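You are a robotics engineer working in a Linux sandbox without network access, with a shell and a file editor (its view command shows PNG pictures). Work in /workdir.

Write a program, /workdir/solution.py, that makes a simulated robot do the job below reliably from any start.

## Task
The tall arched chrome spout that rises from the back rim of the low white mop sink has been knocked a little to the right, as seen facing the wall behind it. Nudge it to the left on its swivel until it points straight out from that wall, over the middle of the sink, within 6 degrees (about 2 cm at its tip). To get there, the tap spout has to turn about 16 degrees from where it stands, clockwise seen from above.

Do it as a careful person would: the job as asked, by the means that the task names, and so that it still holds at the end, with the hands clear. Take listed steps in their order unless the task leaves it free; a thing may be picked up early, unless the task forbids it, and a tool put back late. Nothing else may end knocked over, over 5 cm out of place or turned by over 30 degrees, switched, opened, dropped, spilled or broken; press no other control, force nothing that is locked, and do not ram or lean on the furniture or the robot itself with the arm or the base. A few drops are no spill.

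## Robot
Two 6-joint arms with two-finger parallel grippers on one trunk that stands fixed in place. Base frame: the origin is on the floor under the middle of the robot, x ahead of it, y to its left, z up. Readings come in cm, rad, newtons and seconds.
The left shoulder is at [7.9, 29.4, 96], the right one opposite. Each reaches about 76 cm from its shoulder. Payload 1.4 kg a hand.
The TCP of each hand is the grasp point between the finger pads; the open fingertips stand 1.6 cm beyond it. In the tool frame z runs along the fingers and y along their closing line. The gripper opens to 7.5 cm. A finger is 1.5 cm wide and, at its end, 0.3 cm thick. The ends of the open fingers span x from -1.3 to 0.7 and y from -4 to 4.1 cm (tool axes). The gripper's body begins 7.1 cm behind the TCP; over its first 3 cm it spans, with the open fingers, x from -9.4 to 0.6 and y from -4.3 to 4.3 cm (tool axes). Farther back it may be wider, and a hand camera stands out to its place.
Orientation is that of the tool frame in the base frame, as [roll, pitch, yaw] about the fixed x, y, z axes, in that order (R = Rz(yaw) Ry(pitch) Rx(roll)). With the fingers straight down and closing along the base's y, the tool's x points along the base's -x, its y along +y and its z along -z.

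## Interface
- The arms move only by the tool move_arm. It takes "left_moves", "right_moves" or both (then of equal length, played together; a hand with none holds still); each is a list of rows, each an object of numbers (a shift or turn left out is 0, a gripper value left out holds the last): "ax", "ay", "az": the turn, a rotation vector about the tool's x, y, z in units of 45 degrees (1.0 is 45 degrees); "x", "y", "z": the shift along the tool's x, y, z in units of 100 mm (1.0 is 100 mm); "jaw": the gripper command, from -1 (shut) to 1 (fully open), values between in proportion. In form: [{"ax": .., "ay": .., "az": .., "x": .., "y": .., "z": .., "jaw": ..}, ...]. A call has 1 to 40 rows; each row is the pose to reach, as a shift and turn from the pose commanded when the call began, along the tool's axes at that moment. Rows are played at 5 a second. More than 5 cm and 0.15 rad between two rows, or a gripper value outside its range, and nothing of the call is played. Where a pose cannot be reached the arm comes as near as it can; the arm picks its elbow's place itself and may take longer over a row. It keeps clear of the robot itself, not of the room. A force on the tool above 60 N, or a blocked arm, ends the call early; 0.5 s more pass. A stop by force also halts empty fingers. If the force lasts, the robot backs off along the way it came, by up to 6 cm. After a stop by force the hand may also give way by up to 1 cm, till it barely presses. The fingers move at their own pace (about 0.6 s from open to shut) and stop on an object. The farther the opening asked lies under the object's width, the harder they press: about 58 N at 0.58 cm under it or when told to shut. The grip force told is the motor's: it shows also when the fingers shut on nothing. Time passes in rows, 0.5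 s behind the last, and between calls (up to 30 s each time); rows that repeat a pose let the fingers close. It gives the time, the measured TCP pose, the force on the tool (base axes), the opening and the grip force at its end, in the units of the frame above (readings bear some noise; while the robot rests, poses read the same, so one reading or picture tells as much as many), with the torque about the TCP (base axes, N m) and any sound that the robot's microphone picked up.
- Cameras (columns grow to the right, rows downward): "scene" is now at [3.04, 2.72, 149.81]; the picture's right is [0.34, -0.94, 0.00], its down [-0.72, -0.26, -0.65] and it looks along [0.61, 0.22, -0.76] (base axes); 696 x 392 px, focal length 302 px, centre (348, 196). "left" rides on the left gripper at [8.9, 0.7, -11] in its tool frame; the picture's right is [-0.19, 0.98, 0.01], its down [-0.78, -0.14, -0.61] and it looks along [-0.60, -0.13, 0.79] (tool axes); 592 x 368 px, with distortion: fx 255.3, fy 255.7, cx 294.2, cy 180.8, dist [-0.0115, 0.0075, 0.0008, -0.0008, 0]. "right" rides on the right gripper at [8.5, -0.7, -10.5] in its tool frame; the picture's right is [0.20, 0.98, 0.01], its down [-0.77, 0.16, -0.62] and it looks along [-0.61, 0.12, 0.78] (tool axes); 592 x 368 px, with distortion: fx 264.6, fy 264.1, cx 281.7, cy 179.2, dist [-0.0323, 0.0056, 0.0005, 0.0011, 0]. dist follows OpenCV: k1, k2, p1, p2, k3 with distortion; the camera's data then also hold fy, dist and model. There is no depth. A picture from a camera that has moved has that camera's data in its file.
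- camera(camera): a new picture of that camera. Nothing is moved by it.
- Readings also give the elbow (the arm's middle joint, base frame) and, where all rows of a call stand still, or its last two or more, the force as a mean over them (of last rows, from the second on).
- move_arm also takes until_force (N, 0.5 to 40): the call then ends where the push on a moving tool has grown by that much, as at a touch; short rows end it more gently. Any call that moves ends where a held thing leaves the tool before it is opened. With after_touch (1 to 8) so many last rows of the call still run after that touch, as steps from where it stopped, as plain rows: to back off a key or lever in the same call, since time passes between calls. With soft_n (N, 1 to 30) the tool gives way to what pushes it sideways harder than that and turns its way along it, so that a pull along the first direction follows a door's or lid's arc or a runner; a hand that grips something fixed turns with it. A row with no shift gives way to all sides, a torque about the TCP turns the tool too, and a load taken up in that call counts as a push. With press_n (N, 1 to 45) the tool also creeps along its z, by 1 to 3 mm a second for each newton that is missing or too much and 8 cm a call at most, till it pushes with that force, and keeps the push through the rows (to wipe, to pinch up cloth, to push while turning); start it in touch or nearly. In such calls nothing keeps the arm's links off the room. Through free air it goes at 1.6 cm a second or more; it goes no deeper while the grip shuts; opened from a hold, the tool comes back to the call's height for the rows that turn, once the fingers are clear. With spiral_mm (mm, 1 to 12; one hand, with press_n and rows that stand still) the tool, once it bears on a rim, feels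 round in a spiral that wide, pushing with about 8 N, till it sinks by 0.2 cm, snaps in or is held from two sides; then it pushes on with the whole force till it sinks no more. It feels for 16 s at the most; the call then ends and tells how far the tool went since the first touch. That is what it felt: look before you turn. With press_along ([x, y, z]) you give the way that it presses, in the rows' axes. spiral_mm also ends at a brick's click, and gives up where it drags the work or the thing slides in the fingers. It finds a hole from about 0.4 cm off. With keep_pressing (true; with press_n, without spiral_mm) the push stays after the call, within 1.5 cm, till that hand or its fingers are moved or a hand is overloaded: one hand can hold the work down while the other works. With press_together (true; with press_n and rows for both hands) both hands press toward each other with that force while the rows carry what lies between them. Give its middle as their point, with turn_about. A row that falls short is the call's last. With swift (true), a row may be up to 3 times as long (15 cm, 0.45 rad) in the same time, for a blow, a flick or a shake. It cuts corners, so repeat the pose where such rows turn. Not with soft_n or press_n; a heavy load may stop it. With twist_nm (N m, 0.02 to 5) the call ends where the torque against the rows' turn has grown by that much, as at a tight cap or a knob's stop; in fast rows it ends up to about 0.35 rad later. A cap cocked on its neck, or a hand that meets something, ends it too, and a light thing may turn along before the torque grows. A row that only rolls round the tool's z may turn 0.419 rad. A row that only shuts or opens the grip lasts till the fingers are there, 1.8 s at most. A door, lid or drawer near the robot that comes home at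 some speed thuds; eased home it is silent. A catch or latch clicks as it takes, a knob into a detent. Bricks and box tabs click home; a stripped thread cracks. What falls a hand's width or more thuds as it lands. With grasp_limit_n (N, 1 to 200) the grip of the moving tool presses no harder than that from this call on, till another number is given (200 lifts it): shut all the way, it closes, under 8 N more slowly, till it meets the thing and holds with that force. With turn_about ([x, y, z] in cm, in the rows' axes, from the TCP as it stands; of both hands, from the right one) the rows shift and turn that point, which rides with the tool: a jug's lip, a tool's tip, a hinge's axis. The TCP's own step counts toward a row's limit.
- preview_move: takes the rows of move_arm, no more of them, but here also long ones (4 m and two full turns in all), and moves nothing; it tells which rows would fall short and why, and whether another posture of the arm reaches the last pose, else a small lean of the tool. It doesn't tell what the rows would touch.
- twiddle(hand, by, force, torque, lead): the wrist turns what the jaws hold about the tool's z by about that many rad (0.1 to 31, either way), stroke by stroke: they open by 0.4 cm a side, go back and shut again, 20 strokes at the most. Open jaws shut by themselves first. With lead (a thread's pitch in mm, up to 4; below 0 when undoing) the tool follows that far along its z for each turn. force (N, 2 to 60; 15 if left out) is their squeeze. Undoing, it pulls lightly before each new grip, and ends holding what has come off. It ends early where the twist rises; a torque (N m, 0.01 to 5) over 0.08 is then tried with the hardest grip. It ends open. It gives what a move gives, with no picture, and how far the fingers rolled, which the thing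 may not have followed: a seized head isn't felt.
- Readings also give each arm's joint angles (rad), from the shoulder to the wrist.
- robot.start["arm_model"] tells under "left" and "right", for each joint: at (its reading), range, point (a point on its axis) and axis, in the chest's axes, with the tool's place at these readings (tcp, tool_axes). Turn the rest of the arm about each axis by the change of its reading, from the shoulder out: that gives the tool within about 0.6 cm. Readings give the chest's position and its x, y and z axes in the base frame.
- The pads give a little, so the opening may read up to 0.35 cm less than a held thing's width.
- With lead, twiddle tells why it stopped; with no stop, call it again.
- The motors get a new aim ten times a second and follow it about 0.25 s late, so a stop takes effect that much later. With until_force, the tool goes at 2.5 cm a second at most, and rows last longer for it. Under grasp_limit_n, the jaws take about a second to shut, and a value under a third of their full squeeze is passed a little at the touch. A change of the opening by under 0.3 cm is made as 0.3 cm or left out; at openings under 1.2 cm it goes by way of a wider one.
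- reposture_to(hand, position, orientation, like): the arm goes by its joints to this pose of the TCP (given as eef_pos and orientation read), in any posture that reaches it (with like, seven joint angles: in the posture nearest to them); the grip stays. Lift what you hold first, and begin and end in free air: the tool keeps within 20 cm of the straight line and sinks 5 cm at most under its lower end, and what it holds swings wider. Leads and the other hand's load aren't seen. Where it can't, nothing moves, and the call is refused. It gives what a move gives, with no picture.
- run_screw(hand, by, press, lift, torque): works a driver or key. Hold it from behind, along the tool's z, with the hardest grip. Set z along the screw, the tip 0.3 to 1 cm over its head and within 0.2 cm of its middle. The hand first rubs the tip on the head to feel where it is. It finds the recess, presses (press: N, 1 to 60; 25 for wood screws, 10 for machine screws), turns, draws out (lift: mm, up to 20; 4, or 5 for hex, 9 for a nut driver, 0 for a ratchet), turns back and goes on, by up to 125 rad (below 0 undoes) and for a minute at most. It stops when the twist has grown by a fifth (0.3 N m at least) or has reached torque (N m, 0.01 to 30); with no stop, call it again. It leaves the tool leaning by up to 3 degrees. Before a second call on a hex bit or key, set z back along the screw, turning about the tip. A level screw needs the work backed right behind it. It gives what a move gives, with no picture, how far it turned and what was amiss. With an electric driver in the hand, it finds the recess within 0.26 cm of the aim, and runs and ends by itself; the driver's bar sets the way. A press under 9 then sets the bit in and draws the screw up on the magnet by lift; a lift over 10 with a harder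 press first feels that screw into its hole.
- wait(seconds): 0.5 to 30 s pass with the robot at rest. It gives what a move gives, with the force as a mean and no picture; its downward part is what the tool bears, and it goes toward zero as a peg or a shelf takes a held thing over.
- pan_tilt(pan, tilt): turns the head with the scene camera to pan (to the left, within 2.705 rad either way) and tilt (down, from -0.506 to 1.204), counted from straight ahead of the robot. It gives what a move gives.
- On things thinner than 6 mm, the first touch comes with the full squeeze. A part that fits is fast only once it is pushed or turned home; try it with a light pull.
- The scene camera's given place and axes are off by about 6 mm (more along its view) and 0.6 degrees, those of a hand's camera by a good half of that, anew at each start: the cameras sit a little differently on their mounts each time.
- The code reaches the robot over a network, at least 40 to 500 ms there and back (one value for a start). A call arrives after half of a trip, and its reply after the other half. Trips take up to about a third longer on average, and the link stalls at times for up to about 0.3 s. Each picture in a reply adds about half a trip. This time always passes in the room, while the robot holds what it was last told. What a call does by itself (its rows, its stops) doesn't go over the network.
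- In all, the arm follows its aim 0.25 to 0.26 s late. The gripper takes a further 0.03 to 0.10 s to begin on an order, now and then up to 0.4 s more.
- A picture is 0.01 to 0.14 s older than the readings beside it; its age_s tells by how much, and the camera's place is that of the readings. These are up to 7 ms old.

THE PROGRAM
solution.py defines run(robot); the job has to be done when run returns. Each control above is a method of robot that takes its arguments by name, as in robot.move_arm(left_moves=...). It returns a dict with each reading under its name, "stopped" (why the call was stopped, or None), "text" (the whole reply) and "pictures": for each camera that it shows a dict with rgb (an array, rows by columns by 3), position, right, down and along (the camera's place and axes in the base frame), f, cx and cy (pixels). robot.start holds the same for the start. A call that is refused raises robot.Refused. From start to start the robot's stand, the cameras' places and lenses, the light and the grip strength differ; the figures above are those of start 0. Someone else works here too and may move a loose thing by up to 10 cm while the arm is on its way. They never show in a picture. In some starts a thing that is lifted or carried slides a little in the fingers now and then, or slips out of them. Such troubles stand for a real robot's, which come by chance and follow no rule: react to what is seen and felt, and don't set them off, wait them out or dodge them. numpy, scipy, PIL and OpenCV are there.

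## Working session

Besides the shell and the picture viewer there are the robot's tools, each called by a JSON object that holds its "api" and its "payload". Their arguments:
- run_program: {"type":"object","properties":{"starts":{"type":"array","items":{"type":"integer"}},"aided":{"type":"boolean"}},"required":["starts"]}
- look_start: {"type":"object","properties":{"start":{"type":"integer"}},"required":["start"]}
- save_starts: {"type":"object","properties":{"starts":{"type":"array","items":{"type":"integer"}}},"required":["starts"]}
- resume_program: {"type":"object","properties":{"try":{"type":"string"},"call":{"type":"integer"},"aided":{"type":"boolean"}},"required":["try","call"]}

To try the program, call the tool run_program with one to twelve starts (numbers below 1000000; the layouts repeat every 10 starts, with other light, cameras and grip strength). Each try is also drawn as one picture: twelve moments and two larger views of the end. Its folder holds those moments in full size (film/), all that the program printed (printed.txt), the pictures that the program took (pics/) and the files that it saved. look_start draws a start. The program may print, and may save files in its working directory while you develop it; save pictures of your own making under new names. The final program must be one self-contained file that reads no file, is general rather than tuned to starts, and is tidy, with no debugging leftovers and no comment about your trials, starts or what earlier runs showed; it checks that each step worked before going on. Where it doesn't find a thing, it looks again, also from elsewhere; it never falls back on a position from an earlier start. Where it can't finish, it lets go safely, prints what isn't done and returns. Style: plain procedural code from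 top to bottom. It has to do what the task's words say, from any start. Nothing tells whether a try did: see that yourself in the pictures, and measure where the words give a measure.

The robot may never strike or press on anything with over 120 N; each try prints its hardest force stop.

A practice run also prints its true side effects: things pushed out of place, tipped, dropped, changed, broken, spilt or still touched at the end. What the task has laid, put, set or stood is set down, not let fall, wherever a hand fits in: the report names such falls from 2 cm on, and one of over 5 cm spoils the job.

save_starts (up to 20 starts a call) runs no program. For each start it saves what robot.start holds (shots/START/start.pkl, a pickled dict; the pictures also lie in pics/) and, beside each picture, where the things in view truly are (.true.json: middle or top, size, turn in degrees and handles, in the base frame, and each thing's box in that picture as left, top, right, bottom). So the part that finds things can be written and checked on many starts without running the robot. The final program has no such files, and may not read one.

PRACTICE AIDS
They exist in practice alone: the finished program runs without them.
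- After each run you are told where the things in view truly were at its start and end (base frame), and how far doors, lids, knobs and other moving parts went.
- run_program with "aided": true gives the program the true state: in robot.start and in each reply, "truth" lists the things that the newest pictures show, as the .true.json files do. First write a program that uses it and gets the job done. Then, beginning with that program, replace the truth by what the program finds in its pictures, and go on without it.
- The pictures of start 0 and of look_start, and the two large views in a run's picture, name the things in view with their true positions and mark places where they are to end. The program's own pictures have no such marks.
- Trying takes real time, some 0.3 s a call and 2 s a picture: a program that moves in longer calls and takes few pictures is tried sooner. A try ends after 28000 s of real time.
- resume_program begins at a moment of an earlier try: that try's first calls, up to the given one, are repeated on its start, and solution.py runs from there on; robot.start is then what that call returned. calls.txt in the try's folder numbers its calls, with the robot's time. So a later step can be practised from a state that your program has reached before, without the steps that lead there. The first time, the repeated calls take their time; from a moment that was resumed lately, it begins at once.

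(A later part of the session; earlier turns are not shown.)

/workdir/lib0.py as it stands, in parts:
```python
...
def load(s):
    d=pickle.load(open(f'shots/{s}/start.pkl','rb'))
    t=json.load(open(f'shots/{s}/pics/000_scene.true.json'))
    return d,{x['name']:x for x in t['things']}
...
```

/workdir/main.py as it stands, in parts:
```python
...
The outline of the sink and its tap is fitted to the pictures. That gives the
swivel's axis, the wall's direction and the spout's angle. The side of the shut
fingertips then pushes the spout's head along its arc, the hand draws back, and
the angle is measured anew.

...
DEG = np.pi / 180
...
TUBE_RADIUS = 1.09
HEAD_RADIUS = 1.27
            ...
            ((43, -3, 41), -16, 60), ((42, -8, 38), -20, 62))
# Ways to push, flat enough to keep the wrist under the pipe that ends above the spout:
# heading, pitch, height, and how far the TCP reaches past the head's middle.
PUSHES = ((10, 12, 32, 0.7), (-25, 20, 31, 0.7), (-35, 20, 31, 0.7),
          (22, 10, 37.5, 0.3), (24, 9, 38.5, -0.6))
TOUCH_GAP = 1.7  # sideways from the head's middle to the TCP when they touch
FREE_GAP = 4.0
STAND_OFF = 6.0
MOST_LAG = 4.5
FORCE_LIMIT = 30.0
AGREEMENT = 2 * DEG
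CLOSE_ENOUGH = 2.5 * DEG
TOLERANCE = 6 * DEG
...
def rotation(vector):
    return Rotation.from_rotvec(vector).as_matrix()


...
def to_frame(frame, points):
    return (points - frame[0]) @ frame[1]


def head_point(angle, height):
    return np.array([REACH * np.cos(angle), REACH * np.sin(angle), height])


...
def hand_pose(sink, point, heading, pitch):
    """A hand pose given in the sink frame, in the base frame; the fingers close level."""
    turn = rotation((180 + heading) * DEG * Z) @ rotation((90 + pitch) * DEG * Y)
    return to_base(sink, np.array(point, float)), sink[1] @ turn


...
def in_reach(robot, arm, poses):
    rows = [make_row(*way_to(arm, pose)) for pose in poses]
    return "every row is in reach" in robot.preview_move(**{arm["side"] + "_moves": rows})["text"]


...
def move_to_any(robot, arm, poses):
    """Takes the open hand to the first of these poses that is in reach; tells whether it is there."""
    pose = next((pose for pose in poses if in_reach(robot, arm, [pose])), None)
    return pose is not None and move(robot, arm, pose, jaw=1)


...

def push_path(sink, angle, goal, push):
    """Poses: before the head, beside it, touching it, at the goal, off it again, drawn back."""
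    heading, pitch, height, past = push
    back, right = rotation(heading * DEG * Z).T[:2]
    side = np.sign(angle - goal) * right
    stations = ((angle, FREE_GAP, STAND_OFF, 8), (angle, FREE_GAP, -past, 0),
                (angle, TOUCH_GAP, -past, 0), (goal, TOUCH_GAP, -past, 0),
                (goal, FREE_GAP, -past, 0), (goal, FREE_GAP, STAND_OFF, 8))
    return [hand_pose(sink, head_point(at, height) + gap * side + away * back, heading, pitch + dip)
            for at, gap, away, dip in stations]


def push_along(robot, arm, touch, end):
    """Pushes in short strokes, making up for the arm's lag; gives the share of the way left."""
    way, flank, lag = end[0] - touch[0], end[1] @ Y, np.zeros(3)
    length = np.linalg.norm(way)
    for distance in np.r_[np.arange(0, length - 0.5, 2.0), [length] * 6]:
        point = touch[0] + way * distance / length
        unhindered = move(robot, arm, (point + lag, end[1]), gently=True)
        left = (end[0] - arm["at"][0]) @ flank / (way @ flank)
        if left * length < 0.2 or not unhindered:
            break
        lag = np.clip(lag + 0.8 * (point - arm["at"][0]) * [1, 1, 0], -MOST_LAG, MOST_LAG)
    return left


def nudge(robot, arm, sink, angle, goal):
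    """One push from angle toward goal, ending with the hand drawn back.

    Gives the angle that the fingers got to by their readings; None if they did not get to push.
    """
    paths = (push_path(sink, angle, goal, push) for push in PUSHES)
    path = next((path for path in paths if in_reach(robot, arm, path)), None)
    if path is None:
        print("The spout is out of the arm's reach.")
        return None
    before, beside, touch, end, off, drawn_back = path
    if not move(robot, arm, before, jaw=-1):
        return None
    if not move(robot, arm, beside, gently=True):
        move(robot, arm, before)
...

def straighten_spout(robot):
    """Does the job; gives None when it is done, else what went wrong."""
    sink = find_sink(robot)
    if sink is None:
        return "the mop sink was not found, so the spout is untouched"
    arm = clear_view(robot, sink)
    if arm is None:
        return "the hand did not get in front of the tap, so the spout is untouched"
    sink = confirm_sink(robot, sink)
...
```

```bash
cd /workdir && cp main.py main_v2.py && python - <<'EOF'
s=open('main.py').read()
a=s.index('# Ways to push, flat');b=s.index('STAND_OFF = ')
s=s[:a]+'''# Ways to push, flat enough to keep the wrist under the pipe that ends above the spout:
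# jaw, heading, pitch, height, and how far the TCP reaches past the head's middle.
# Open fingers stand astride the head and push with a pad; shut ones reach a little farther.
OPEN, SHUT = 1, -1
PUSHES = ((OPEN, 8, 12, 32, 0.5), (OPEN, -15, 18, 31, 0.5), (OPEN, -24, 20, 31, 0.5),
          (OPEN, -33, 20, 31, 0.5), (OPEN, 18, 10, 35, 0.5), (SHUT, 22, 10, 37.5, 0.3),
          (SHUT, 24, 9, 38.5, -0.6), (SHUT, 24, 9, 39, -1.3), (SHUT, 24, 9, 39, -1.9))
# Sideways from the head's middle to the TCP when they touch, and the room left in passing.
TOUCH_GAP = {OPEN: HEAD_RADIUS - 3.75, SHUT: TUBE_RADIUS + 0.6}
ROOM = 2.4
'''+s[b:]
a=s.index('def push_path');b=s.index('def straighten_spout')
s=s[:a]+'''def push_path(sink, angle, goal, push):
    """Poses: before the head, beside it, touching it, at the goal, off it again, drawn back."""
    jaw, heading, pitch, height, past = push
    back, right = rotation(heading * DEG * Z).T[:2]
    side = np.sign(angle - goal) * right
    stations = ((angle, ROOM, STAND_OFF, 8), (angle, ROOM, -past, 0), (angle, 0, -past, 0),
                (goal, 0, -past, 0), (goal, ROOM, -past, 0), (goal, ROOM, STAND_OFF, 8))
    return [hand_pose(sink, head_point(at, height) + (TOUCH_GAP[jaw] + room) * side + away * back,
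                      heading, pitch + dip) for at, room, away, dip in stations]


def push_along(robot, arm, touch, end):
    """Pushes in short strokes; gives the share of the way that is left.

    The arm's lag is made up for only across the fingers: along them it would strain the tap.
    """
    way, lag = end[0] - touch[0], 0.0
    across = end[1] @ Y * np.sign(way @ end[1] @ Y)
    length = way @ across
    for distance in np.r_[np.arange(0, length - 0.5, 2.0), [length] * 6]:
        point = touch[0] + way * distance / length
        unhindered = move(robot, arm, (point + lag * across, end[1]), gently=True)
        left = (end[0] - arm["at"][0]) @ across
        if left < 0.2 or not unhindered:
            break
        lag = min(lag + 0.8 * (point - arm["at"][0]) @ across, MOST_LAG)
    return left / length


def nudge(robot, arm, sink, angle, goal):
    """One push from angle toward goal, ending with the hand drawn back.

    Gives the angle that the fingers got to by their readings; None if they did not get to push.
    """
    for push in PUSHES:
        path = push_path(sink, angle, goal, push)
        if in_reach(robot, arm, path):
            break
    else:
        print("The spout is out of the arm's reach.")
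        return None
    before, beside, touch, end, off, drawn_back = path
    if not move(robot, arm, before, jaw=push[0]):
        return None
    if not move(robot, arm, beside, gently=True):
        move(robot, arm, before)
        return None
    left = push_along(robot, arm, touch, end)
    for position, turn in (off, drawn_back):
        move(robot, arm, (position + left * (touch[0] - end[0]), turn))
    return goal + left * (angle - goal)


'''+s[b:]
s=s.replace("move(robot, arm, pose, jaw=1)","move(robot, arm, pose, jaw=OPEN)").replace("MOST_LAG = 4.5","MOST_LAG = 4.0")
s=s.replace('''The side of the shut
fingertips then pushes the spout's head along its arc, the hand draws back, and
the angle is measured anew.''','''The side of a finger
then pushes the spout's head along its arc, the hand draws back, and the angle
is measured anew.''')
open('main.py','w').write(s)
EOF
cat > dbg.py <<'EOF'


import pickle
np.set_printoptions(precision=2,suppress=True,linewidth=200)
LOG=[];ST={'F':0}
_run,_sight,_move,_sfh,_pp,_nudge=run,sight_spout,move,sink_for_hand,push_path,nudge
def sight_spout(name,pic,guess):
    r=_sight(name,pic,guess);LOG.append(('sight',name,pic,guess,r,ST.get('at')));print('  ',name,None if r is None else round(r[1]/DEG,2),end=';');return r
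class Spy:
    def __init__(s,r):s.r=r
    def move_arm(s,**k):
        r=s.r.move_arm(**k);LOG.append(('reply',{a:b for a,b in r.items() if a!='pictures'}));ST['F']=max(ST['F'],np.linalg.norm(r['left_ft_force']));return r
def move(robot,arm,pose,**k):
    r=_move(Spy(robot),arm,pose,**k);ST['at']=arm['at'];LOG.append(('move',pose,arm['at'],k,r));return r
def sink_for_hand(robot,arm,sink,angle):
    r=_sfh(robot,arm,sink,angle);LOG.append(('meas',sink,arm['at'],(angle,r)))
    print('   hand offset',to_frame(sink,r[0]))
    return r
def push_path(sink,angle,goal,push):
    LOG.append(('path',sink,angle,goal,push));ST['push']=push;return _pp(sink,angle,goal,push)
def nudge(robot,arm,sink,angle,goal):
    ST['F']=0
    r=_nudge(robot,arm,sink,angle,goal);print('   push',ST['push'],'goal',round(goal/DEG,1),'reached',r and round(r/DEG,1),'maxF %.1f'%ST['F']);return r
def run(robot):
    try:_run(robot)
    finally:pickle.dump(LOG,open('log.pkl','wb'))
EOF
cat main.py dbg.py > solution.py && python -c "import solution"
```

```text
(no output)
```

{"api": "run_program", "payload": {"starts": [25,35,36,5,22,24,37,38]}}

```text
start 25: the program ran to its end; ended at 48 s after 29 calls; force stops 0; side effects: none; picture: runs/009_start25/film.png
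truly, at the start (base frame, cm): tap spout middle [54.4, 46.6, 67.3], turned to 16.0 degrees (shut 0.0, open 60.0); sixth locker latch middle [30.4, 86.9, 76.2], turned to 90.0 degrees (shut 0.0, open 90.0); third locker latch middle [30.4, 86.9, 120.6], turned to 90.0 degrees (shut 0.0, open 90.0); doser water valve middle [59.3, 21.1, 99.1], turned to 90.0 degrees (shut 0.0, open 90.0)
truly, at the end (base frame, cm): tap spout middle [54.2, 48.6, 67.3], turned to 2.7 degrees (shut 0.0, open 60.0); doser water valve middle [59.3, 21.1, 99.1], turned to 90.0 degrees (shut 0.0, open 90.0)
truly, parts that move: tap spout turns from 0 (shut) to 60 (open) degrees: 16 at the start, 2.7 to 16 on the way, 2.7 at the end; sixth locker latch turns from 0 (shut) to 90 (open) degrees: 90 at the start, 90 to 90 on the way, 90 at the end; third locker latch turns from 0 (shut) to 90 (open) degrees: 90 at the start, 90 to 90 on the way, 90 at the end; doser water valve turns from 0 (shut) to 90 (open) degrees: 90 at the start, 90 to 90 on the way, 90 at the end; doser tap turns from 0 (shut) to 90 (open) degrees: 0 at the start, 0 to 0 on the way, 0 at the end; tap lever turns from 0 (shut) to 40 (open) degrees: -0 at the start, -0 to -0 on the way, -0 at the end
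   scene 15.26;   scene 15.16;The spout points +15.2 degrees to the right of straight out.
   left 15.78;   hand offset [-1.64 -1.68 -0.21]
   push (1, -15, 18, 31, 0.5) goal 0.0 reached 0.2 maxF 3.8
   scene 2.01;   scene 1.48;The spout points +1.7 degrees to the right of straight out.
Done: the spout points straight out over the sink, and the hands are clear.

start 35: the program ran to its end; ended at 40 s after 29 calls; force stops 0; side effects: none; picture: runs/009_start35/film.png
truly, at the start (base frame, cm): tap spout middle [54.4, 46.6, 67.3], turned to 16.0 degrees (shut 0.0, open 60.0); doser tap middle [56.1, 37.8, 100.1], turned to 0.0 degrees (shut 0.0, open 90.0); doser water valve middle [59.3, 21.1, 99.1], turned to 90.0 degrees (shut 0.0, open 90.0)
truly, at the end (base frame, cm): tap spout middle [54.2, 48.7, 67.3], turned to 2.0 degrees (shut 0.0, open 60.0); doser water valve middle [59.3, 21.1, 99.1], turned to 90.0 degrees (shut 0.0, open 90.0)
truly, parts that move: tap spout turns from 0 (shut) to 60 (open) degrees: 16 at the start, 2 to 16 on the way, 2 at the end; doser tap turns from 0 (shut) to 90 (open) degrees: 0 at the start, 0 to 0 on the way, 0 at the end; doser water valve turns from 0 (shut) to 90 (open) degrees: 90 at the start, 90 to 90 on the way, 90 at the end; tap lever turns from 0 (shut) to 40 (open) degrees: 0 at the start, 0 to 0 on the way, 0 at the end
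   scene 15.62;   scene 15.39;The spout points +15.5 degrees to the right of straight out.
   left 15.8;   hand offset [ 1.64  1.35 -1.23]
   push (1, -15, 18, 31, 0.5) goal 0.0 reached -0.3 maxF 3.4
   scene 1.65;   scene 1.75;The spout points +1.7 degrees to the right of straight out.
Done: the spout points straight out over the sink, and the hands are clear.

start 36: the program ran to its end; ended at 39 s after 29 calls; force stops 0; side effects: none; picture: runs/009_start36/film.png
truly, at the start (base frame, cm): tap spout middle [51.8, 51.8, 68.2], turned to 16.0 degrees (shut 0.0, open 60.0); doser water valve middle [58.3, 26.6, 100.0], turned to 90.0 degrees (shut 0.0, open 90.0); doser tap middle [54.0, 43.1, 101.0], turned to 0.0 degrees (shut 0.0, open 90.0)
truly, at the end (base frame, cm): tap spout middle [51.5, 53.8, 68.2], turned to 2.0 degrees (shut 0.0, open 60.0); doser water valve middle [58.3, 26.6, 100.0], turned to 90.0 degrees (shut 0.0, open 90.0)
truly, parts that move: tap spout turns from 0 (shut) to 60 (open) degrees: 16 at the start, 2 to 16 on the way, 2 at the end; doser water valve turns from 0 (shut) to 90 (open) degrees: 90 at the start, 90 to 90 on the way, 90 at the end; doser tap turns from 0 (shut) to 90 (open) degrees: 0 at the start, 0 to 0 on the way, 0 at the end; tap lever turns from 0 (shut) to 40 (open) degrees: -0 at the start, -0 to -0 on the way, -0 at the end
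   scene 16.02;   scene 15.7;The spout points +15.9 degrees to the right of straight out.
   left 15.76;   hand offset [-0.7   0.89 -0.43]
   push (1, -15, 18, 31, 0.5) goal 0.0 reached -0.2 maxF 5.8
   scene 1.46;   scene 1.55;The spout points +1.5 degrees to the right of straight out.
Done: the spout points straight out over the sink, and the hands are clear.

start 5: the program ran to its end; ended at 37 s after 29 calls; force stops 0; side effects: none; picture: runs/009_start5/film.png
truly, at the start (base frame, cm): tap spout middle [54.4, 46.6, 67.3], turned to 16.0 degrees (shut 0.0, open 60.0); doser tap middle [56.1, 37.8, 100.1], turned to 0.0 degrees (shut 0.0, open 90.0); doser water valve middle [59.3, 21.1, 99.1], turned to 90.0 degrees (shut 0.0, open 90.0)
truly, at the end (base frame, cm): tap spout middle [54.2, 48.6, 67.3], turned to 2.4 degrees (shut 0.0, open 60.0); doser water valve middle [59.3, 21.1, 99.1], turned to 90.0 degrees (shut 0.0, open 90.0)
truly, parts that move: tap spout turns from 0 (shut) to 60 (open) degrees: 16 at the start, 2.4 to 16 on the way, 2.4 at the end; doser tap turns from 0 (shut) to 90 (open) degrees: 0 at the start, 0 to 0 on the way, 0 at the end; doser water valve turns from 0 (shut) to 90 (open) degrees: 90 at the start, 90 to 90 on the way, 90 at the end; tap lever turns from 0 (shut) to 40 (open) degrees: -0 at the start, -0 to -0 on the way, -0 at the end
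   scene 15.7;   scene 15.02;The spout points +15.4 degrees to the right of straight out.
   left 15.76;   hand offset [ 1.25 -0.19  0.29]
   push (1, -15, 18, 31, 0.5) goal 0.0 reached -0.4 maxF 3.8
   scene 1.86;   scene 1.55;The spout points +1.7 degrees to the right of straight out.
Done: the spout points straight out over the sink, and the hands are clear.

start 22: the program ran to its end; ended at 73 s after 44 calls; force stops 0; side effects: none; picture: runs/009_start22/film.png
truly, at the start (base frame, cm): tap spout middle [74.0, 5.5, 68.7], turned to 16.0 degrees (shut 0.0, open 60.0); doser water valve middle [63.3, -18.2, 100.5], turned to 90.0 degrees (shut 0.0, open 90.0); doser tap middle [70.3, -2.7, 101.5], turned to 0.0 degrees (shut 0.0, open 90.0)
truly, at the end (base frame, cm): tap spout middle [75.1, 7.4, 68.7], turned to 0.7 degrees (shut 0.0, open 60.0); sixth locker latch middle [77.9, 52.2, 77.6], turned to 90.0 degrees (shut 0.0, open 90.0); doser water valve middle [63.3, -18.2, 100.5], turned to 90.0 degrees (shut 0.0, open 90.0)
truly, parts that move: tap spout turns from 0 (shut) to 60 (open) degrees: 16 at the start, 0.7 to 16 on the way, 0.7 at the end; doser water valve turns from 0 (shut) to 90 (open) degrees: 90 at the start, 90 to 90 on the way, 90 at the end; doser tap turns from 0 (shut) to 90 (open) degrees: 0 at the start, 0 to 0 on the way, 0 at the end; sixth locker latch turns from 0 (shut) to 90 (open) degrees: 90 at the start, 90 to 90 on the way, 90 at the end; tap lever turns from 0 (shut) to 40 (open) degrees: -0 at the start, -0 to -0 on the way, -0 at the end
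   scene 15.77;   scene 15.57;The spout points +15.7 degrees to the right of straight out.
   left 15.73;   hand offset [-1.52  2.35  0.58]
   push (1, 8, 12, 32, 0.5) goal 0.0 reached 0.2 maxF 8.5
   scene 3.09;   scene 2.93;The spout points +3.0 degrees to the right of straight out.
   push (1, 8, 12, 32, 0.5) goal -2.9 reached -2.5 maxF 7.0
   scene 0.27;   scene 0.35;The spout points +0.3 degrees to the right of straight out.
Done: the spout points straight out over the sink, and the hands are clear.

start 24: the program ran to its end; ended at 40 s after 30 calls; force stops 0; side effects: none; picture: runs/009_start24/film.png
truly, at the start (base frame, cm): tap spout middle [71.1, -9.9, 68.8], turned to 16.0 degrees (shut 0.0, open 60.0); doser water valve middle [57.2, -31.8, 100.6], turned to 90.0 degrees (shut 0.0, open 90.0); doser tap middle [66.3, -17.4, 101.6], turned to 0.0 degrees (shut 0.0, open 90.0)
truly, at the end (base frame, cm): tap spout middle [72.6, -8.0, 68.8], turned to -0.3 degrees (shut 0.0, open 60.0); doser water valve middle [57.2, -31.8, 100.6], turned to 90.0 degrees (shut 0.0, open 90.0); sixth locker latch middle [81.3, 35.9, 77.7], turned to 90.0 degrees (shut 0.0, open 90.0)
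truly, parts that move: tap spout turns from 0 (shut) to 60 (open) degrees: 16 at the start, -0.3 to 16 on the way, -0.3 at the end; doser water valve turns from 0 (shut) to 90 (open) degrees: 90 at the start, 90 to 90 on the way, 90 at the end; doser tap turns from 0 (shut) to 90 (open) degrees: 0 at the start, 0 to 0 on the way, 0 at the end; sixth locker latch turns from 0 (shut) to 90 (open) degrees: 90 at the start, 90 to 90 on the way, 90 at the end; tap lever turns from 0 (shut) to 40 (open) degrees: -0 at the start, -0 to -0 on the way, -0 at the end
   scene 15.44;   scene 15.75;The spout points +15.6 degrees to the right of straight out.
   left 15.97;   hand offset [ 0.56 -0.38  0.29]
   push (1, 8, 12, 32, 0.5) goal 0.0 reached 0.4 maxF 11.3
   scene -0.66;   scene -0.72;The spout points -0.7 degrees to the right of straight out.
Done: the spout points straight out over the sink, and the hands are clear.

start 37: the program ran to its end; ended at 48 s after 30 calls; force stops 0; side effects: none; picture: runs/009_start37/film.png
truly, at the start (base frame, cm): tap spout middle [72.8, -8.2, 67.4], turned to 16.0 degrees (shut 0.0, open 60.0); doser water valve middle [58.3, -29.7, 99.2], turned to 90.0 degrees (shut 0.0, open 90.0); doser tap middle [67.8, -15.6, 100.2], turned to 0.0 degrees (shut 0.0, open 90.0)
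truly, at the end (base frame, cm): tap spout middle [74.2, -6.5, 67.4], turned to 1.2 degrees (shut 0.0, open 60.0); doser water valve middle [58.3, -29.7, 99.2], turned to 90.0 degrees (shut 0.0, open 90.0); sixth locker latch middle [84.4, 37.2, 76.3], turned to 90.0 degrees (shut 0.0, open 90.0)
truly, parts that move: tap spout turns from 0 (shut) to 60 (open) degrees: 16 at the start, 1.2 to 16 on the way, 1.2 at the end; doser water valve turns from 0 (shut) to 90 (open) degrees: 90 at the start, 90 to 90 on the way, 90 at the end; doser tap turns from 0 (shut) to 90 (open) degrees: 0 at the start, 0 to 0 on the way, 0 at the end; sixth locker latch turns from 0 (shut) to 90 (open) degrees: 90 at the start, 90 to 90 on the way, 90 at the end; tap lever turns from 0 (shut) to 40 (open) degrees: 0 at the start, 0 to 0 on the way, 0 at the end
   scene 15.68;   scene 15.51;The spout points +15.6 degrees to the right of straight out.
   left 15.75;   hand offset [-0.33 -0.01 -1.01]
   push (1, 8, 12, 32, 0.5) goal 0.0 reached -0.1 maxF 10.9
   scene 0.76;   scene 0.86;The spout points +0.8 degrees to the right of straight out.
Done: the spout points straight out over the sink, and the hands are clear.

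start 38: the program ran to its end; ended at 50 s after 34 calls; force stops 0; side effects: none; picture: runs/009_start38/film.png
truly, at the start (base frame, cm): tap spout middle [78.8, -7.7, 67.5], turned to 16.0 degrees (shut 0.0, open 60.0); doser water valve middle [65.1, -29.8, 99.4], turned to 90.0 degrees (shut 0.0, open 90.0); doser tap middle [74.1, -15.3, 100.3], turned to 0.0 degrees (shut 0.0, open 90.0)
truly, at the end (base frame, cm): tap spout middle [80.0, -6.1, 67.5], turned to 2.3 degrees (shut 0.0, open 60.0); sixth locker latch middle [88.7, 38.1, 76.4], turned to 90.0 degrees (shut 0.0, open 90.0); doser water valve middle [65.1, -29.8, 99.4], turned to 90.0 degrees (shut 0.0, open 90.0)
truly, parts that move: tap spout turns from 0 (shut) to 60 (open) degrees: 16 at the start, 2.3 to 16 on the way, 2.3 at the end; doser water valve turns from 0 (shut) to 90 (open) degrees: 90 at the start, 90 to 90 on the way, 90 at the end; doser tap turns from 0 (shut) to 90 (open) degrees: 0 at the start, 0 to 0 on the way, 0 at the end; sixth locker latch turns from 0 (shut) to 90 (open) degrees: 90 at the start, 90 to 90 on the way, 90 at the end; tap lever turns from 0 (shut) to 40 (open) degrees: -0 at the start, -0 to -0 on the way, -0 at the end
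   scene 16.09;   scene 16.2;The spout points +16.1 degrees to the right of straight out.
   left 15.5;   hand offset [-1.43 -0.68  0.  ]
   push (1, 18, 10, 35, 0.5) goal 0.0 reached 0.1 maxF 10.7
   scene 1.77;   scene 2.09;The spout points +1.9 degrees to the right of straight out.
Done: the spout points straight out over the sink, and the hands are clear.
```

```bash
cd /workdir && python - <<'EOF'
s=open('main.py').read()
a=s.index('# Sideways from the head');b=s.index('STAND_OFF = ')
s=s[:a]+'''# Sideways from the head's middle to the TCP: in passing, and in pushing, when the hand gives a bit.
GAPS = {OPEN: (0.0, -3.0), SHUT: (4.0, 1.6)}
'''+s[b:]
a=s.index('    stations = ((angle, ROOM');b=s.index('def push_along')
s=s[:a]+'''    free, touching = GAPS[jaw]
    stations = ((angle, free, STAND_OFF, 8), (angle, free, -past, 0), (angle, touching, -past, 0),
                (goal, touching, -past, 0), (goal, free, -past, 0), (goal, free, STAND_OFF, 8))
    return [hand_pose(sink, head_point(at, height) + gap * side + away * back, heading, pitch + dip)
            for at, gap, away, dip in stations]


'''+s[b:]
open('main.py','w').write(s)
EOF
python - <<'EOF'
import pickle
K={}
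for s in range(20):
    d=pickle.load(open(f'/workdir/shots/{s}/start.pkl','rb'));K[s]=round(float(d['pictures']['scene']['f']+1000*round(d['pictures']['left']['f'])),2)
open('/workdir/dbg_force.py','w').write(f'''
KEYS={K}
_run2,_nudge2,_sfh2,_sight2=run,nudge,sink_for_hand,sight_spout
def run(robot):
    global PUSHES,nudge,sink_for_hand,sight_spout
    p=robot.start['pictures'];k=p['scene']['f']+1000*round(p['left']['f'])
    s=min(KEYS,key=lambda s:abs(KEYS[s]-k));print('case',s)
    def overshoot(robot,arm,sink,angle,goal):
        global nudge
        nudge=_nudge2;return _nudge2(robot,arm,sink,angle,-7*DEG)
    def blank():
        for c in p.values(): c['rgb']=np.full_like(c['rgb'],90)
    if s==8: PUSHES=PUSHES[-1:]
    if s==7: PUSHES=PUSHES[-2:]
    if s==17: PUSHES=PUSHES[-3:]
    if s in (18,15,12): nudge=overshoot
    if s==5: PUSHES=PUSHES[3:];blank()
    if s==6: PUSHES=PUSHES[2:];sink_for_hand=lambda r,a,sink,an:sink
    if s==3: blank();sink_for_hand=lambda r,a,sink,an:sink
    if s==9: sight_spout=lambda n,pic,g:None if n=='scene' else _sight2(n,pic,g)
    _run2(robot)
''')
EOF
cat main.py dbg.py dbg_force.py > solution.py && python -c "import solution"
```

```text
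(no output)
```

{"api": "run_program", "payload": {"starts": [8,7,17,18,15,12,5,6,3,9]}}

```text
start 8: the program ran to its end; ended at 49 s after 31 calls; force stops 0; side effects: none; picture: runs/010_start8/film.png
truly, at the start (base frame, cm): tap spout middle [78.8, -7.7, 67.5], turned to 16.0 degrees (shut 0.0, open 60.0); doser water valve middle [65.1, -29.8, 99.4], turned to 90.0 degrees (shut 0.0, open 90.0); doser tap middle [74.1, -15.3, 100.3], turned to 0.0 degrees (shut 0.0, open 90.0)
truly, at the end (base frame, cm): tap spout middle [80.2, -5.9, 67.5], turned to 0.5 degrees (shut 0.0, open 60.0); sixth locker latch middle [88.7, 38.1, 76.4], turned to 90.0 degrees (shut 0.0, open 90.0); doser water valve middle [65.1, -29.8, 99.4], turned to 90.0 degrees (shut 0.0, open 90.0)
truly, parts that move: tap spout turns from 0 (shut) to 60 (open) degrees: 16 at the start, 0.5 to 16 on the way, 0.5 at the end; doser water valve turns from 0 (shut) to 90 (open) degrees: 90 at the start, 90 to 90 on the way, 90 at the end; doser tap turns from 0 (shut) to 90 (open) degrees: 0 at the start, 0 to 0 on the way, 0 at the end; sixth locker latch turns from 0 (shut) to 90 (open) degrees: 90 at the start, 90 to 90 on the way, 90 at the end; tap lever turns from 0 (shut) to 40 (open) degrees: -0 at the start, -0 to -0 on the way, -0 at the end
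case 8
   scene 15.81;   scene 15.5;The spout points +15.7 degrees to the right of straight out.
   left 15.97;   hand offset [ 0.94 -1.08 -0.29]
   push (-1, 24, 9, 39, -1.9) goal 0.0 reached -0.2 maxF 10.6
   scene 0.2;   scene 0.12;The spout points +0.2 degrees to the right of straight out.
Done: the spout points straight out over the sink, and the hands are clear.

start 7: the program ran to its end; ended at 69 s after 49 calls; force stops 0; side effects: none; picture: runs/010_start7/film.png
truly, at the start (base frame, cm): tap spout middle [72.8, -8.2, 67.4], turned to 16.0 degrees (shut 0.0, open 60.0); doser water valve middle [58.3, -29.7, 99.2], turned to 90.0 degrees (shut 0.0, open 90.0); doser tap middle [67.8, -15.6, 100.2], turned to 0.0 degrees (shut 0.0, open 90.0)
truly, at the end (base frame, cm): tap spout middle [74.2, -6.5, 67.4], turned to 0.8 degrees (shut 0.0, open 60.0); sixth locker latch middle [84.4, 37.2, 76.3], turned to 90.0 degrees (shut 0.0, open 90.0); doser water valve middle [58.3, -29.7, 99.2], turned to 90.0 degrees (shut 0.0, open 90.0)
truly, parts that move: tap spout turns from 0 (shut) to 60 (open) degrees: 16 at the start, 0.8 to 16 on the way, 0.8 at the end; doser water valve turns from 0 (shut) to 90 (open) degrees: 90 at the start, 90 to 90 on the way, 90 at the end; doser tap turns from 0 (shut) to 90 (open) degrees: 0 at the start, 0 to 0 on the way, 0 at the end; sixth locker latch turns from 0 (shut) to 90 (open) degrees: 90 at the start, 90 to 90 on the way, 90 at the end; tap lever turns from 0 (shut) to 40 (open) degrees: 0 at the start, 0 to 0 on the way, 0 at the end
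case 7
   scene 15.36;   scene 15.67;The spout points +15.5 degrees to the right of straight out.
   left 16.01;   hand offset [2.1  1.09 1.06]
   push (-1, 24, 9, 39, -1.3) goal 0.0 reached 0.1 maxF 8.4
   scene 2.56;   scene 2.69;The spout points +2.6 degrees to the right of straight out.
   push (-1, 24, 9, 39, -1.3) goal -2.5 reached -2.1 maxF 8.0
   scene 0.31;   scene 0.4;The spout points +0.4 degrees to the right of straight out.
Done: the spout points straight out over the sink, and the hands are clear.

start 17: the program ran to its end; ended at 38 s after 30 calls; force stops 0; side effects: none; picture: runs/010_start17/film.png
truly, at the start (base frame, cm): tap spout middle [72.8, -8.2, 67.4], turned to 16.0 degrees (shut 0.0, open 60.0); doser water valve middle [58.3, -29.7, 99.2], turned to 90.0 degrees (shut 0.0, open 90.0); doser tap middle [67.8, -15.6, 100.2], turned to 0.0 degrees (shut 0.0, open 90.0); sixth locker latch middle [84.4, 37.2, 76.3], turned to 90.0 degrees (shut 0.0, open 90.0)
truly, at the end (base frame, cm): tap spout middle [74.1, -6.6, 67.4], turned to 2.0 degrees (shut 0.0, open 60.0); doser water valve middle [58.3, -29.7, 99.2], turned to 90.0 degrees (shut 0.0, open 90.0); sixth locker latch middle [84.4, 37.2, 76.3], turned to 90.0 degrees (shut 0.0, open 90.0)
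truly, parts that move: tap spout turns from 0 (shut) to 60 (open) degrees: 16 at the start, 2 to 16 on the way, 2 at the end; doser water valve turns from 0 (shut) to 90 (open) degrees: 90 at the start, 90 to 90 on the way, 90 at the end; doser tap turns from 0 (shut) to 90 (open) degrees: 0 at the start, 0 to 0 on the way, 0 at the end; sixth locker latch turns from 0 (shut) to 90 (open) degrees: 90 at the start, 90 to 90 on the way, 90 at the end; tap lever turns from 0 (shut) to 40 (open) degrees: -0 at the start, -0 to -0 on the way, -0 at the end
case 17
   scene 15.62;   scene 15.47;The spout points +15.5 degrees to the right of straight out.
   left 15.7;   hand offset [-1.7   0.12 -0.86]
   push (-1, 24, 9, 38.5, -0.6) goal 0.0 reached 0.3 maxF 7.9
   scene 1.51;   scene 1.52;The spout points +1.5 degrees to the right of straight out.
Done: the spout points straight out over the sink, and the hands are clear.

start 18: the program ran to its end; ended at 64 s after 59 calls; force stops 0; side effects: none; picture: runs/010_start18/film.png
truly, at the start (base frame, cm): tap spout middle [78.8, -7.7, 67.5], turned to 16.0 degrees (shut 0.0, open 60.0); doser water valve middle [65.1, -29.8, 99.4], turned to 90.0 degrees (shut 0.0, open 90.0); doser tap middle [74.1, -15.3, 100.3], turned to 0.0 degrees (shut 0.0, open 90.0)
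truly, at the end (base frame, cm): tap spout middle [80.3, -5.9, 67.5], turned to -0.1 degrees (shut 0.0, open 60.0); sixth locker latch middle [88.7, 38.1, 76.4], turned to 90.0 degrees (shut 0.0, open 90.0); doser water valve middle [65.1, -29.8, 99.4], turned to 90.0 degrees (shut 0.0, open 90.0)
truly, parts that move: tap spout turns from 0 (shut) to 60 (open) degrees: 16 at the start, -6.1 to 16 on the way, -0.1 at the end; doser water valve turns from 0 (shut) to 90 (open) degrees: 90 at the start, 90 to 90 on the way, 90 at the end; doser tap turns from 0 (shut) to 90 (open) degrees: 0 at the start, 0 to 0 on the way, 0 at the end; sixth locker latch turns from 0 (shut) to 90 (open) degrees: 90 at the start, 90 to 90 on the way, 90 at the end; tap lever turns from 0 (shut) to 40 (open) degrees: -0 at the start, -0 to -0 on the way, -0 at the end
case 18
   scene 15.58;   scene 15.5;The spout points +15.5 degrees to the right of straight out.
   left 15.93;   hand offset [-1.01  0.27 -0.08]
   push (-1, 22, 10, 37.5, 0.3) goal -7.0 reached -7.1 maxF 17.2
   scene -6.56;   scene -6.47;The spout points -6.5 degrees to the right of straight out.
   push (-1, 22, 10, 37.5, 0.3) goal -0.5 reached -0.6 maxF 9.6
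   scene -0.73;   scene -0.49;The spout points -0.6 degrees to the right of straight out.
Done: the spout points straight out over the sink, and the hands are clear.

start 15: the program ran to its end; ended at 77 s after 45 calls; force stops 0; side effects: none; picture: runs/010_start15/film.png
truly, at the start (base frame, cm): tap spout middle [54.4, 46.6, 67.3], turned to 16.0 degrees (shut 0.0, open 60.0); doser tap middle [56.1, 37.8, 100.1], turned to 0.0 degrees (shut 0.0, open 90.0); doser water valve middle [59.3, 21.1, 99.1], turned to 90.0 degrees (shut 0.0, open 90.0)
truly, at the end (base frame, cm): tap spout middle [54.2, 48.7, 67.3], turned to 1.9 degrees (shut 0.0, open 60.0); doser water valve middle [59.3, 21.1, 99.1], turned to 90.0 degrees (shut 0.0, open 90.0)
truly, parts that move: tap spout turns from 0 (shut) to 60 (open) degrees: 16 at the start, -8.5 to 16 on the way, 1.9 at the end; doser tap turns from 0 (shut) to 90 (open) degrees: 0 at the start, 0 to 0 on the way, 0 at the end; doser water valve turns from 0 (shut) to 90 (open) degrees: 90 at the start, 90 to 90 on the way, 90 at the end; sixth locker latch turns from 0 (shut) to 90 (open) degrees: 90 at the start, 90 to 90 on the way, 90 at the end; tap lever turns from 0 (shut) to 40 (open) degrees: -0 at the start, -0 to -0 on the way, -0 at the end
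case 15
   scene 15.48;   scene 15.43;The spout points +15.5 degrees to the right of straight out.
   left 15.81;   hand offset [-1.67 -1.29 -0.51]
   push (1, -15, 18, 31, 0.5) goal -7.0 reached -8.4 maxF 4.3
   scene -8.89;   scene -9.35;The spout points -9.1 degrees to the right of straight out.
   push (1, -15, 18, 31, 0.5) goal 0.7 reached 0.4 maxF 4.9
   scene 1.3;   scene 1.2;The spout points +1.2 degrees to the right of straight out.
Done: the spout points straight out over the sink, and the hands are clear.

start 12: the program ran to its end; ended at 68 s after 46 calls; force stops 0; side effects: none; picture: runs/010_start12/film.png
truly, at the start (base frame, cm): tap spout middle [74.0, 5.5, 68.7], turned to 16.0 degrees (shut 0.0, open 60.0); doser water valve middle [63.3, -18.2, 100.5], turned to 90.0 degrees (shut 0.0, open 90.0); doser tap middle [70.3, -2.7, 101.5], turned to 0.0 degrees (shut 0.0, open 90.0)
truly, at the end (base frame, cm): tap spout middle [75.2, 7.4, 68.7], turned to 0.7 degrees (shut 0.0, open 60.0); sixth locker latch middle [77.9, 52.2, 77.6], turned to 90.0 degrees (shut 0.0, open 90.0); doser water valve middle [63.3, -18.2, 100.5], turned to 90.0 degrees (shut 0.0, open 90.0)
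truly, parts that move: tap spout turns from 0 (shut) to 60 (open) degrees: 16 at the start, -6.4 to 16 on the way, 0.7 at the end; doser water valve turns from 0 (shut) to 90 (open) degrees: 90 at the start, 90 to 90 on the way, 90 at the end; doser tap turns from 0 (shut) to 90 (open) degrees: 0 at the start, 0 to 0 on the way, 0 at the end; sixth locker latch turns from 0 (shut) to 90 (open) degrees: 90 at the start, 90 to 90 on the way, 90 at the end; tap lever turns from 0 (shut) to 40 (open) degrees: -0 at the start, -0 to -0 on the way, -0 at the end
case 12
   scene 15.66;   scene 15.56;The spout points +15.6 degrees to the right of straight out.
   left 15.56;   hand offset [ 0.92  0.74 -0.52]
   push (1, 8, 12, 32, 0.5) goal -7.0 reached -6.6 maxF 8.4
   scene -6.71;   scene -6.39;The spout points -6.5 degrees to the right of straight out.
   push (1, 8, 12, 32, 0.5) goal -0.0 reached -0.1 maxF 6.5
   scene 0.26;   scene 0.3;The spout points +0.3 degrees to the right of straight out.
Done: the spout points straight out over the sink, and the hands are clear.

start 5: the program ran to its end; ended at 44 s after 32 calls; force stops 0; side effects: none; picture: runs/010_start5/film.png
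truly, at the start (base frame, cm): tap spout middle [54.4, 46.6, 67.3], turned to 16.0 degrees (shut 0.0, open 60.0); doser tap middle [56.1, 37.8, 100.1], turned to 0.0 degrees (shut 0.0, open 90.0); doser water valve middle [59.3, 21.1, 99.1], turned to 90.0 degrees (shut 0.0, open 90.0)
truly, at the end (base frame, cm): tap spout middle [54.2, 48.8, 67.3], turned to 1.3 degrees (shut 0.0, open 60.0); doser water valve middle [59.3, 21.1, 99.1], turned to 90.0 degrees (shut 0.0, open 90.0)
truly, parts that move: tap spout turns from 0 (shut) to 60 (open) degrees: 16 at the start, 1.3 to 16 on the way, 1.3 at the end; doser tap turns from 0 (shut) to 90 (open) degrees: 0 at the start, 0 to 0 on the way, 0 at the end; doser water valve turns from 0 (shut) to 90 (open) degrees: 90 at the start, 90 to 90 on the way, 90 at the end; tap lever turns from 0 (shut) to 40 (open) degrees: -0 at the start, -0 to -0 on the way, -0 at the end
case 5
   scene 15.58;   scene 15.28;The spout points +15.4 degrees to the right of straight out.
   left 15.79;   hand offset [ 1.3  -0.23  0.33]
   push (1, -33, 20, 31, 0.5) goal 0.0 reached 0.2 maxF 5.6
   scene 0.53;   scene 1.07;The spout points +0.8 degrees to the right of straight out.
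Done: the spout points straight out over the sink, and the hands are clear.

start 6: the program ran to its end; ended at 63 s after 42 calls; force stops 0; side effects: none; picture: runs/010_start6/film.png
truly, at the start (base frame, cm): tap spout middle [51.8, 51.8, 68.2], turned to 16.0 degrees (shut 0.0, open 60.0); sixth locker latch middle [25.5, 90.6, 77.0], turned to 90.0 degrees (shut 0.0, open 90.0); doser water valve middle [58.3, 26.6, 100.0], turned to 90.0 degrees (shut 0.0, open 90.0); doser tap middle [54.0, 43.1, 101.0], turned to 0.0 degrees (shut 0.0, open 90.0)
truly, at the end (base frame, cm): tap spout middle [51.5, 53.9, 68.2], turned to 1.2 degrees (shut 0.0, open 60.0); sixth locker latch middle [25.5, 90.6, 77.0], turned to 90.0 degrees (shut 0.0, open 90.0); doser water valve middle [58.3, 26.6, 100.0], turned to 90.0 degrees (shut 0.0, open 90.0)
truly, parts that move: tap spout turns from 0 (shut) to 60 (open) degrees: 16 at the start, 1.2 to 16 on the way, 1.2 at the end; sixth locker latch turns from 0 (shut) to 90 (open) degrees: 90 at the start, 90 to 90 on the way, 90 at the end; doser water valve turns from 0 (shut) to 90 (open) degrees: 90 at the start, 90 to 90 on the way, 90 at the end; doser tap turns from 0 (shut) to 90 (open) degrees: 0 at the start, 0 to 0 on the way, 0 at the end; tap lever turns from 0 (shut) to 40 (open) degrees: -0 at the start, -0 to -0 on the way, -0 at the end
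case 6
   scene 15.18;   scene 15.5;The spout points +15.3 degrees to the right of straight out.
   push (1, -24, 20, 31, 0.5) goal 0.0 reached 0.6 maxF 6.4
   scene 5.64;   scene 5.37;The spout points +5.5 degrees to the right of straight out.
   push (1, -24, 20, 31, 0.5) goal -4.9 reached -4.5 maxF 5.4
   scene 0.62;   scene 0.71;The spout points +0.7 degrees to the right of straight out.
Done: the spout points straight out over the sink, and the hands are clear.

start 3: the program ran to its end; ended at 43 s after 31 calls; force stops 0; side effects: none; picture: runs/010_start3/film.png
truly, at the start (base frame, cm): tap spout middle [72.4, -6.8, 69.0], turned to 16.0 degrees (shut 0.0, open 60.0); doser tap middle [67.2, -14.0, 101.8], turned to 0.0 degrees (shut 0.0, open 90.0)
truly, at the end (base frame, cm): tap spout middle [74.0, -5.1, 69.0], turned to 0.3 degrees (shut 0.0, open 60.0); sixth locker latch middle [85.4, 38.3, 77.9], turned to 90.0 degrees (shut 0.0, open 90.0); doser water valve middle [57.2, -27.9, 100.8], turned to 90.0 degrees (shut 0.0, open 90.0)
truly, parts that move: tap spout turns from 0 (shut) to 60 (open) degrees: 16 at the start, 0.3 to 16 on the way, 0.3 at the end; doser tap turns from 0 (shut) to 90 (open) degrees: 0 at the start, 0 to 0 on the way, 0 at the end; sixth locker latch turns from 0 (shut) to 90 (open) degrees: 90 at the start, 90 to 90 on the way, 90 at the end; doser water valve turns from 0 (shut) to 90 (open) degrees: 90 at the start, 90 to 90 on the way, 90 at the end; tap lever turns from 0 (shut) to 40 (open) degrees: -0 at the start, -0 to -0 on the way, -0 at the end
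case 3
   scene 15.25;   scene 15.65;The spout points +15.4 degrees to the right of straight out.
   push (1, 8, 12, 32, 0.5) goal 0.0 reached 0.3 maxF 8.8
   scene -0.4;   scene -0.54;The spout points -0.5 degrees to the right of straight out.
Done: the spout points straight out over the sink, and the hands are clear.

start 9: the program ran to its end; ended at 53 s after 51 calls; force stops 0; side effects: none; picture: runs/010_start9/film.png
truly, at the start (base frame, cm): tap spout middle [70.4, -3.4, 68.9], turned to 16.0 degrees (shut 0.0, open 60.0); doser water valve middle [57.0, -25.7, 100.7], turned to 90.0 degrees (shut 0.0, open 90.0); doser tap middle [65.8, -11.1, 101.7], turned to 0.0 degrees (shut 0.0, open 90.0)
truly, at the end (base frame, cm): tap spout middle [72.0, -1.4, 68.9], turned to -1.7 degrees (shut 0.0, open 60.0); sixth locker latch middle [79.7, 42.5, 77.8], turned to 90.0 degrees (shut 0.0, open 90.0); doser water valve middle [57.0, -25.7, 100.7], turned to 90.0 degrees (shut 0.0, open 90.0)
truly, parts that move: tap spout turns from 0 (shut) to 60 (open) degrees: 16 at the start, -1.7 to 16 on the way, -1.7 at the end; doser water valve turns from 0 (shut) to 90 (open) degrees: 90 at the start, 90 to 90 on the way, 90 at the end; doser tap turns from 0 (shut) to 90 (open) degrees: 0 at the start, 0 to 0 on the way, 0 at the end; sixth locker latch turns from 0 (shut) to 90 (open) degrees: 90 at the start, 90 to 90 on the way, 90 at the end; tap lever turns from 0 (shut) to 40 (open) degrees: 0 at the start, 0 to 0 on the way, 0 at the end
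case 9
   left 15.98;   left 15.83;The spout points +15.9 degrees to the right of straight out.
   left 15.67;   hand offset [-0.79  0.28 -1.06]
   push (1, 8, 12, 32, 0.5) goal 0.0 reached -0.1 maxF 7.0
   left -0.82;   left -0.22;The spout points -0.5 degrees to the right of straight out.
Done: the spout points straight out over the sink, and the hands are clear.
```

{"api": "save_starts", "payload": {"starts": [40,41,42,43,44,45,46,47,48,49,50,51,52,53,54,55,56,57,58,59]}}

```text
shots/40: start.pkl, pics/000_scene.true.json, pics/000_right.true.json, pics/000_left.true.json
shots/41: start.pkl, pics/000_scene.true.json, pics/000_right.true.json, pics/000_left.true.json
shots/42: start.pkl, pics/000_scene.true.json, pics/000_right.true.json, pics/000_left.true.json
shots/43: start.pkl, pics/000_scene.true.json, pics/000_right.true.json, pics/000_left.true.json
shots/44: start.pkl, pics/000_scene.true.json, pics/000_right.true.json, pics/000_left.true.json
shots/45: start.pkl, pics/000_scene.true.json, pics/000_right.true.json, pics/000_left.true.json
shots/46: start.pkl, pics/000_scene.true.json, pics/000_right.true.json, pics/000_left.true.json
shots/47: start.pkl, pics/000_scene.true.json, pics/000_right.true.json, pics/000_left.true.json
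shots/48: start.pkl, pics/000_scene.true.json, pics/000_right.true.json, pics/000_left.true.json
shots/49: start.pkl, pics/000_scene.true.json, pics/000_right.true.json, pics/000_left.true.json
shots/50: start.pkl, pics/000_scene.true.json, pics/000_right.true.json, pics/000_left.true.json
shots/51: start.pkl, pics/000_scene.true.json, pics/000_right.true.json, pics/000_left.true.json
shots/52: start.pkl, pics/000_scene.true.json, pics/000_right.true.json, pics/000_left.true.json
shots/53: start.pkl, pics/000_scene.true.json, pics/000_right.true.json, pics/000_left.true.json
shots/54: start.pkl, pics/000_scene.true.json, pics/000_right.true.json, pics/000_left.true.json
shots/55: start.pkl, pics/000_scene.true.json, pics/000_right.true.json, pics/000_left.true.json
shots/56: start.pkl, pics/000_scene.true.json, pics/000_right.true.json, pics/000_left.true.json
shots/57: start.pkl, pics/000_scene.true.json, pics/000_right.true.json, pics/000_left.true.json
shots/58: start.pkl, pics/000_scene.true.json, pics/000_right.true.json, pics/000_left.true.json
shots/59: start.pkl, pics/000_scene.true.json, pics/000_right.true.json, pics/000_left.true.json
```

{"api": "save_starts", "payload": {"starts": [60,61,62,63,64,65,66,67,68,69,70,71,72,73,74,75,76,77,78,79]}}

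```text
shots/60: start.pkl, pics/000_scene.true.json, pics/000_right.true.json, pics/000_left.true.json
shots/61: start.pkl, pics/000_scene.true.json, pics/000_right.true.json, pics/000_left.true.json
shots/62: start.pkl, pics/000_scene.true.json, pics/000_right.true.json, pics/000_left.true.json
shots/63: start.pkl, pics/000_scene.true.json, pics/000_right.true.json, pics/000_left.true.json
shots/64: start.pkl, pics/000_scene.true.json, pics/000_right.true.json, pics/000_left.true.json
shots/65: start.pkl, pics/000_scene.true.json, pics/000_right.true.json, pics/000_left.true.json
shots/66: start.pkl, pics/000_scene.true.json, pics/000_right.true.json, pics/000_left.true.json
shots/67: start.pkl, pics/000_scene.true.json, pics/000_right.true.json, pics/000_left.true.json
shots/68: start.pkl, pics/000_scene.true.json, pics/000_right.true.json, pics/000_left.true.json
shots/69: start.pkl, pics/000_scene.true.json, pics/000_right.true.json, pics/000_left.true.json
shots/70: start.pkl, pics/000_scene.true.json, pics/000_right.true.json, pics/000_left.true.json
shots/71: start.pkl, pics/000_scene.true.json, pics/000_right.true.json, pics/000_left.true.json
shots/72: start.pkl, pics/000_scene.true.json, pics/000_right.true.json, pics/000_left.true.json
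shots/73: start.pkl, pics/000_scene.true.json, pics/000_right.true.json, pics/000_left.true.json
shots/74: start.pkl, pics/000_scene.true.json, pics/000_right.true.json, pics/000_left.true.json
shots/75: start.pkl, pics/000_scene.true.json, pics/000_right.true.json, pics/000_left.true.json
shots/76: start.pkl, pics/000_scene.true.json, pics/000_right.true.json, pics/000_left.true.json
shots/77: start.pkl, pics/000_scene.true.json, pics/000_right.true.json, pics/000_left.true.json
shots/78: start.pkl, pics/000_scene.true.json, pics/000_right.true.json, pics/000_left.true.json
shots/79: start.pkl, pics/000_scene.true.json, pics/000_right.true.json, pics/000_left.true.json
```

{"api": "save_starts", "payload": {"starts": [80,81,82,83,84,85,86,87,88,89,90,91,92,93,94,95,96,97,98,99]}}

```text
shots/80: start.pkl, pics/000_scene.true.json, pics/000_right.true.json, pics/000_left.true.json
shots/81: start.pkl, pics/000_scene.true.json, pics/000_right.true.json, pics/000_left.true.json
shots/82: start.pkl, pics/000_scene.true.json, pics/000_right.true.json, pics/000_left.true.json
shots/83: start.pkl, pics/000_scene.true.json, pics/000_right.true.json, pics/000_left.true.json
shots/84: start.pkl, pics/000_scene.true.json, pics/000_right.true.json, pics/000_left.true.json
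shots/85: start.pkl, pics/000_scene.true.json, pics/000_right.true.json, pics/000_left.true.json
shots/86: start.pkl, pics/000_scene.true.json, pics/000_right.true.json, pics/000_left.true.json
shots/87: start.pkl, pics/000_scene.true.json, pics/000_right.true.json, pics/000_left.true.json
shots/88: start.pkl, pics/000_scene.true.json, pics/000_right.true.json, pics/000_left.true.json
shots/89: start.pkl, pics/000_scene.true.json, pics/000_right.true.json, pics/000_left.true.json
shots/90: start.pkl, pics/000_scene.true.json, pics/000_right.true.json, pics/000_left.true.json
shots/91: start.pkl, pics/000_scene.true.json, pics/000_right.true.json, pics/000_left.true.json
shots/92: start.pkl, pics/000_scene.true.json, pics/000_right.true.json, pics/000_left.true.json
shots/93: start.pkl, pics/000_scene.true.json, pics/000_right.true.json, pics/000_left.true.json
shots/94: start.pkl, pics/000_scene.true.json, pics/000_right.true.json, pics/000_left.true.json
shots/95: start.pkl, pics/000_scene.true.json, pics/000_right.true.json, pics/000_left.true.json
shots/96: start.pkl, pics/000_scene.true.json, pics/000_right.true.json, pics/000_left.true.json
shots/97: start.pkl, pics/000_scene.true.json, pics/000_right.true.json, pics/000_left.true.json
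shots/98: start.pkl, pics/000_scene.true.json, pics/000_right.true.json, pics/000_left.true.json
shots/99: start.pkl, pics/000_scene.true.json, pics/000_right.true.json, pics/000_left.true.json
```

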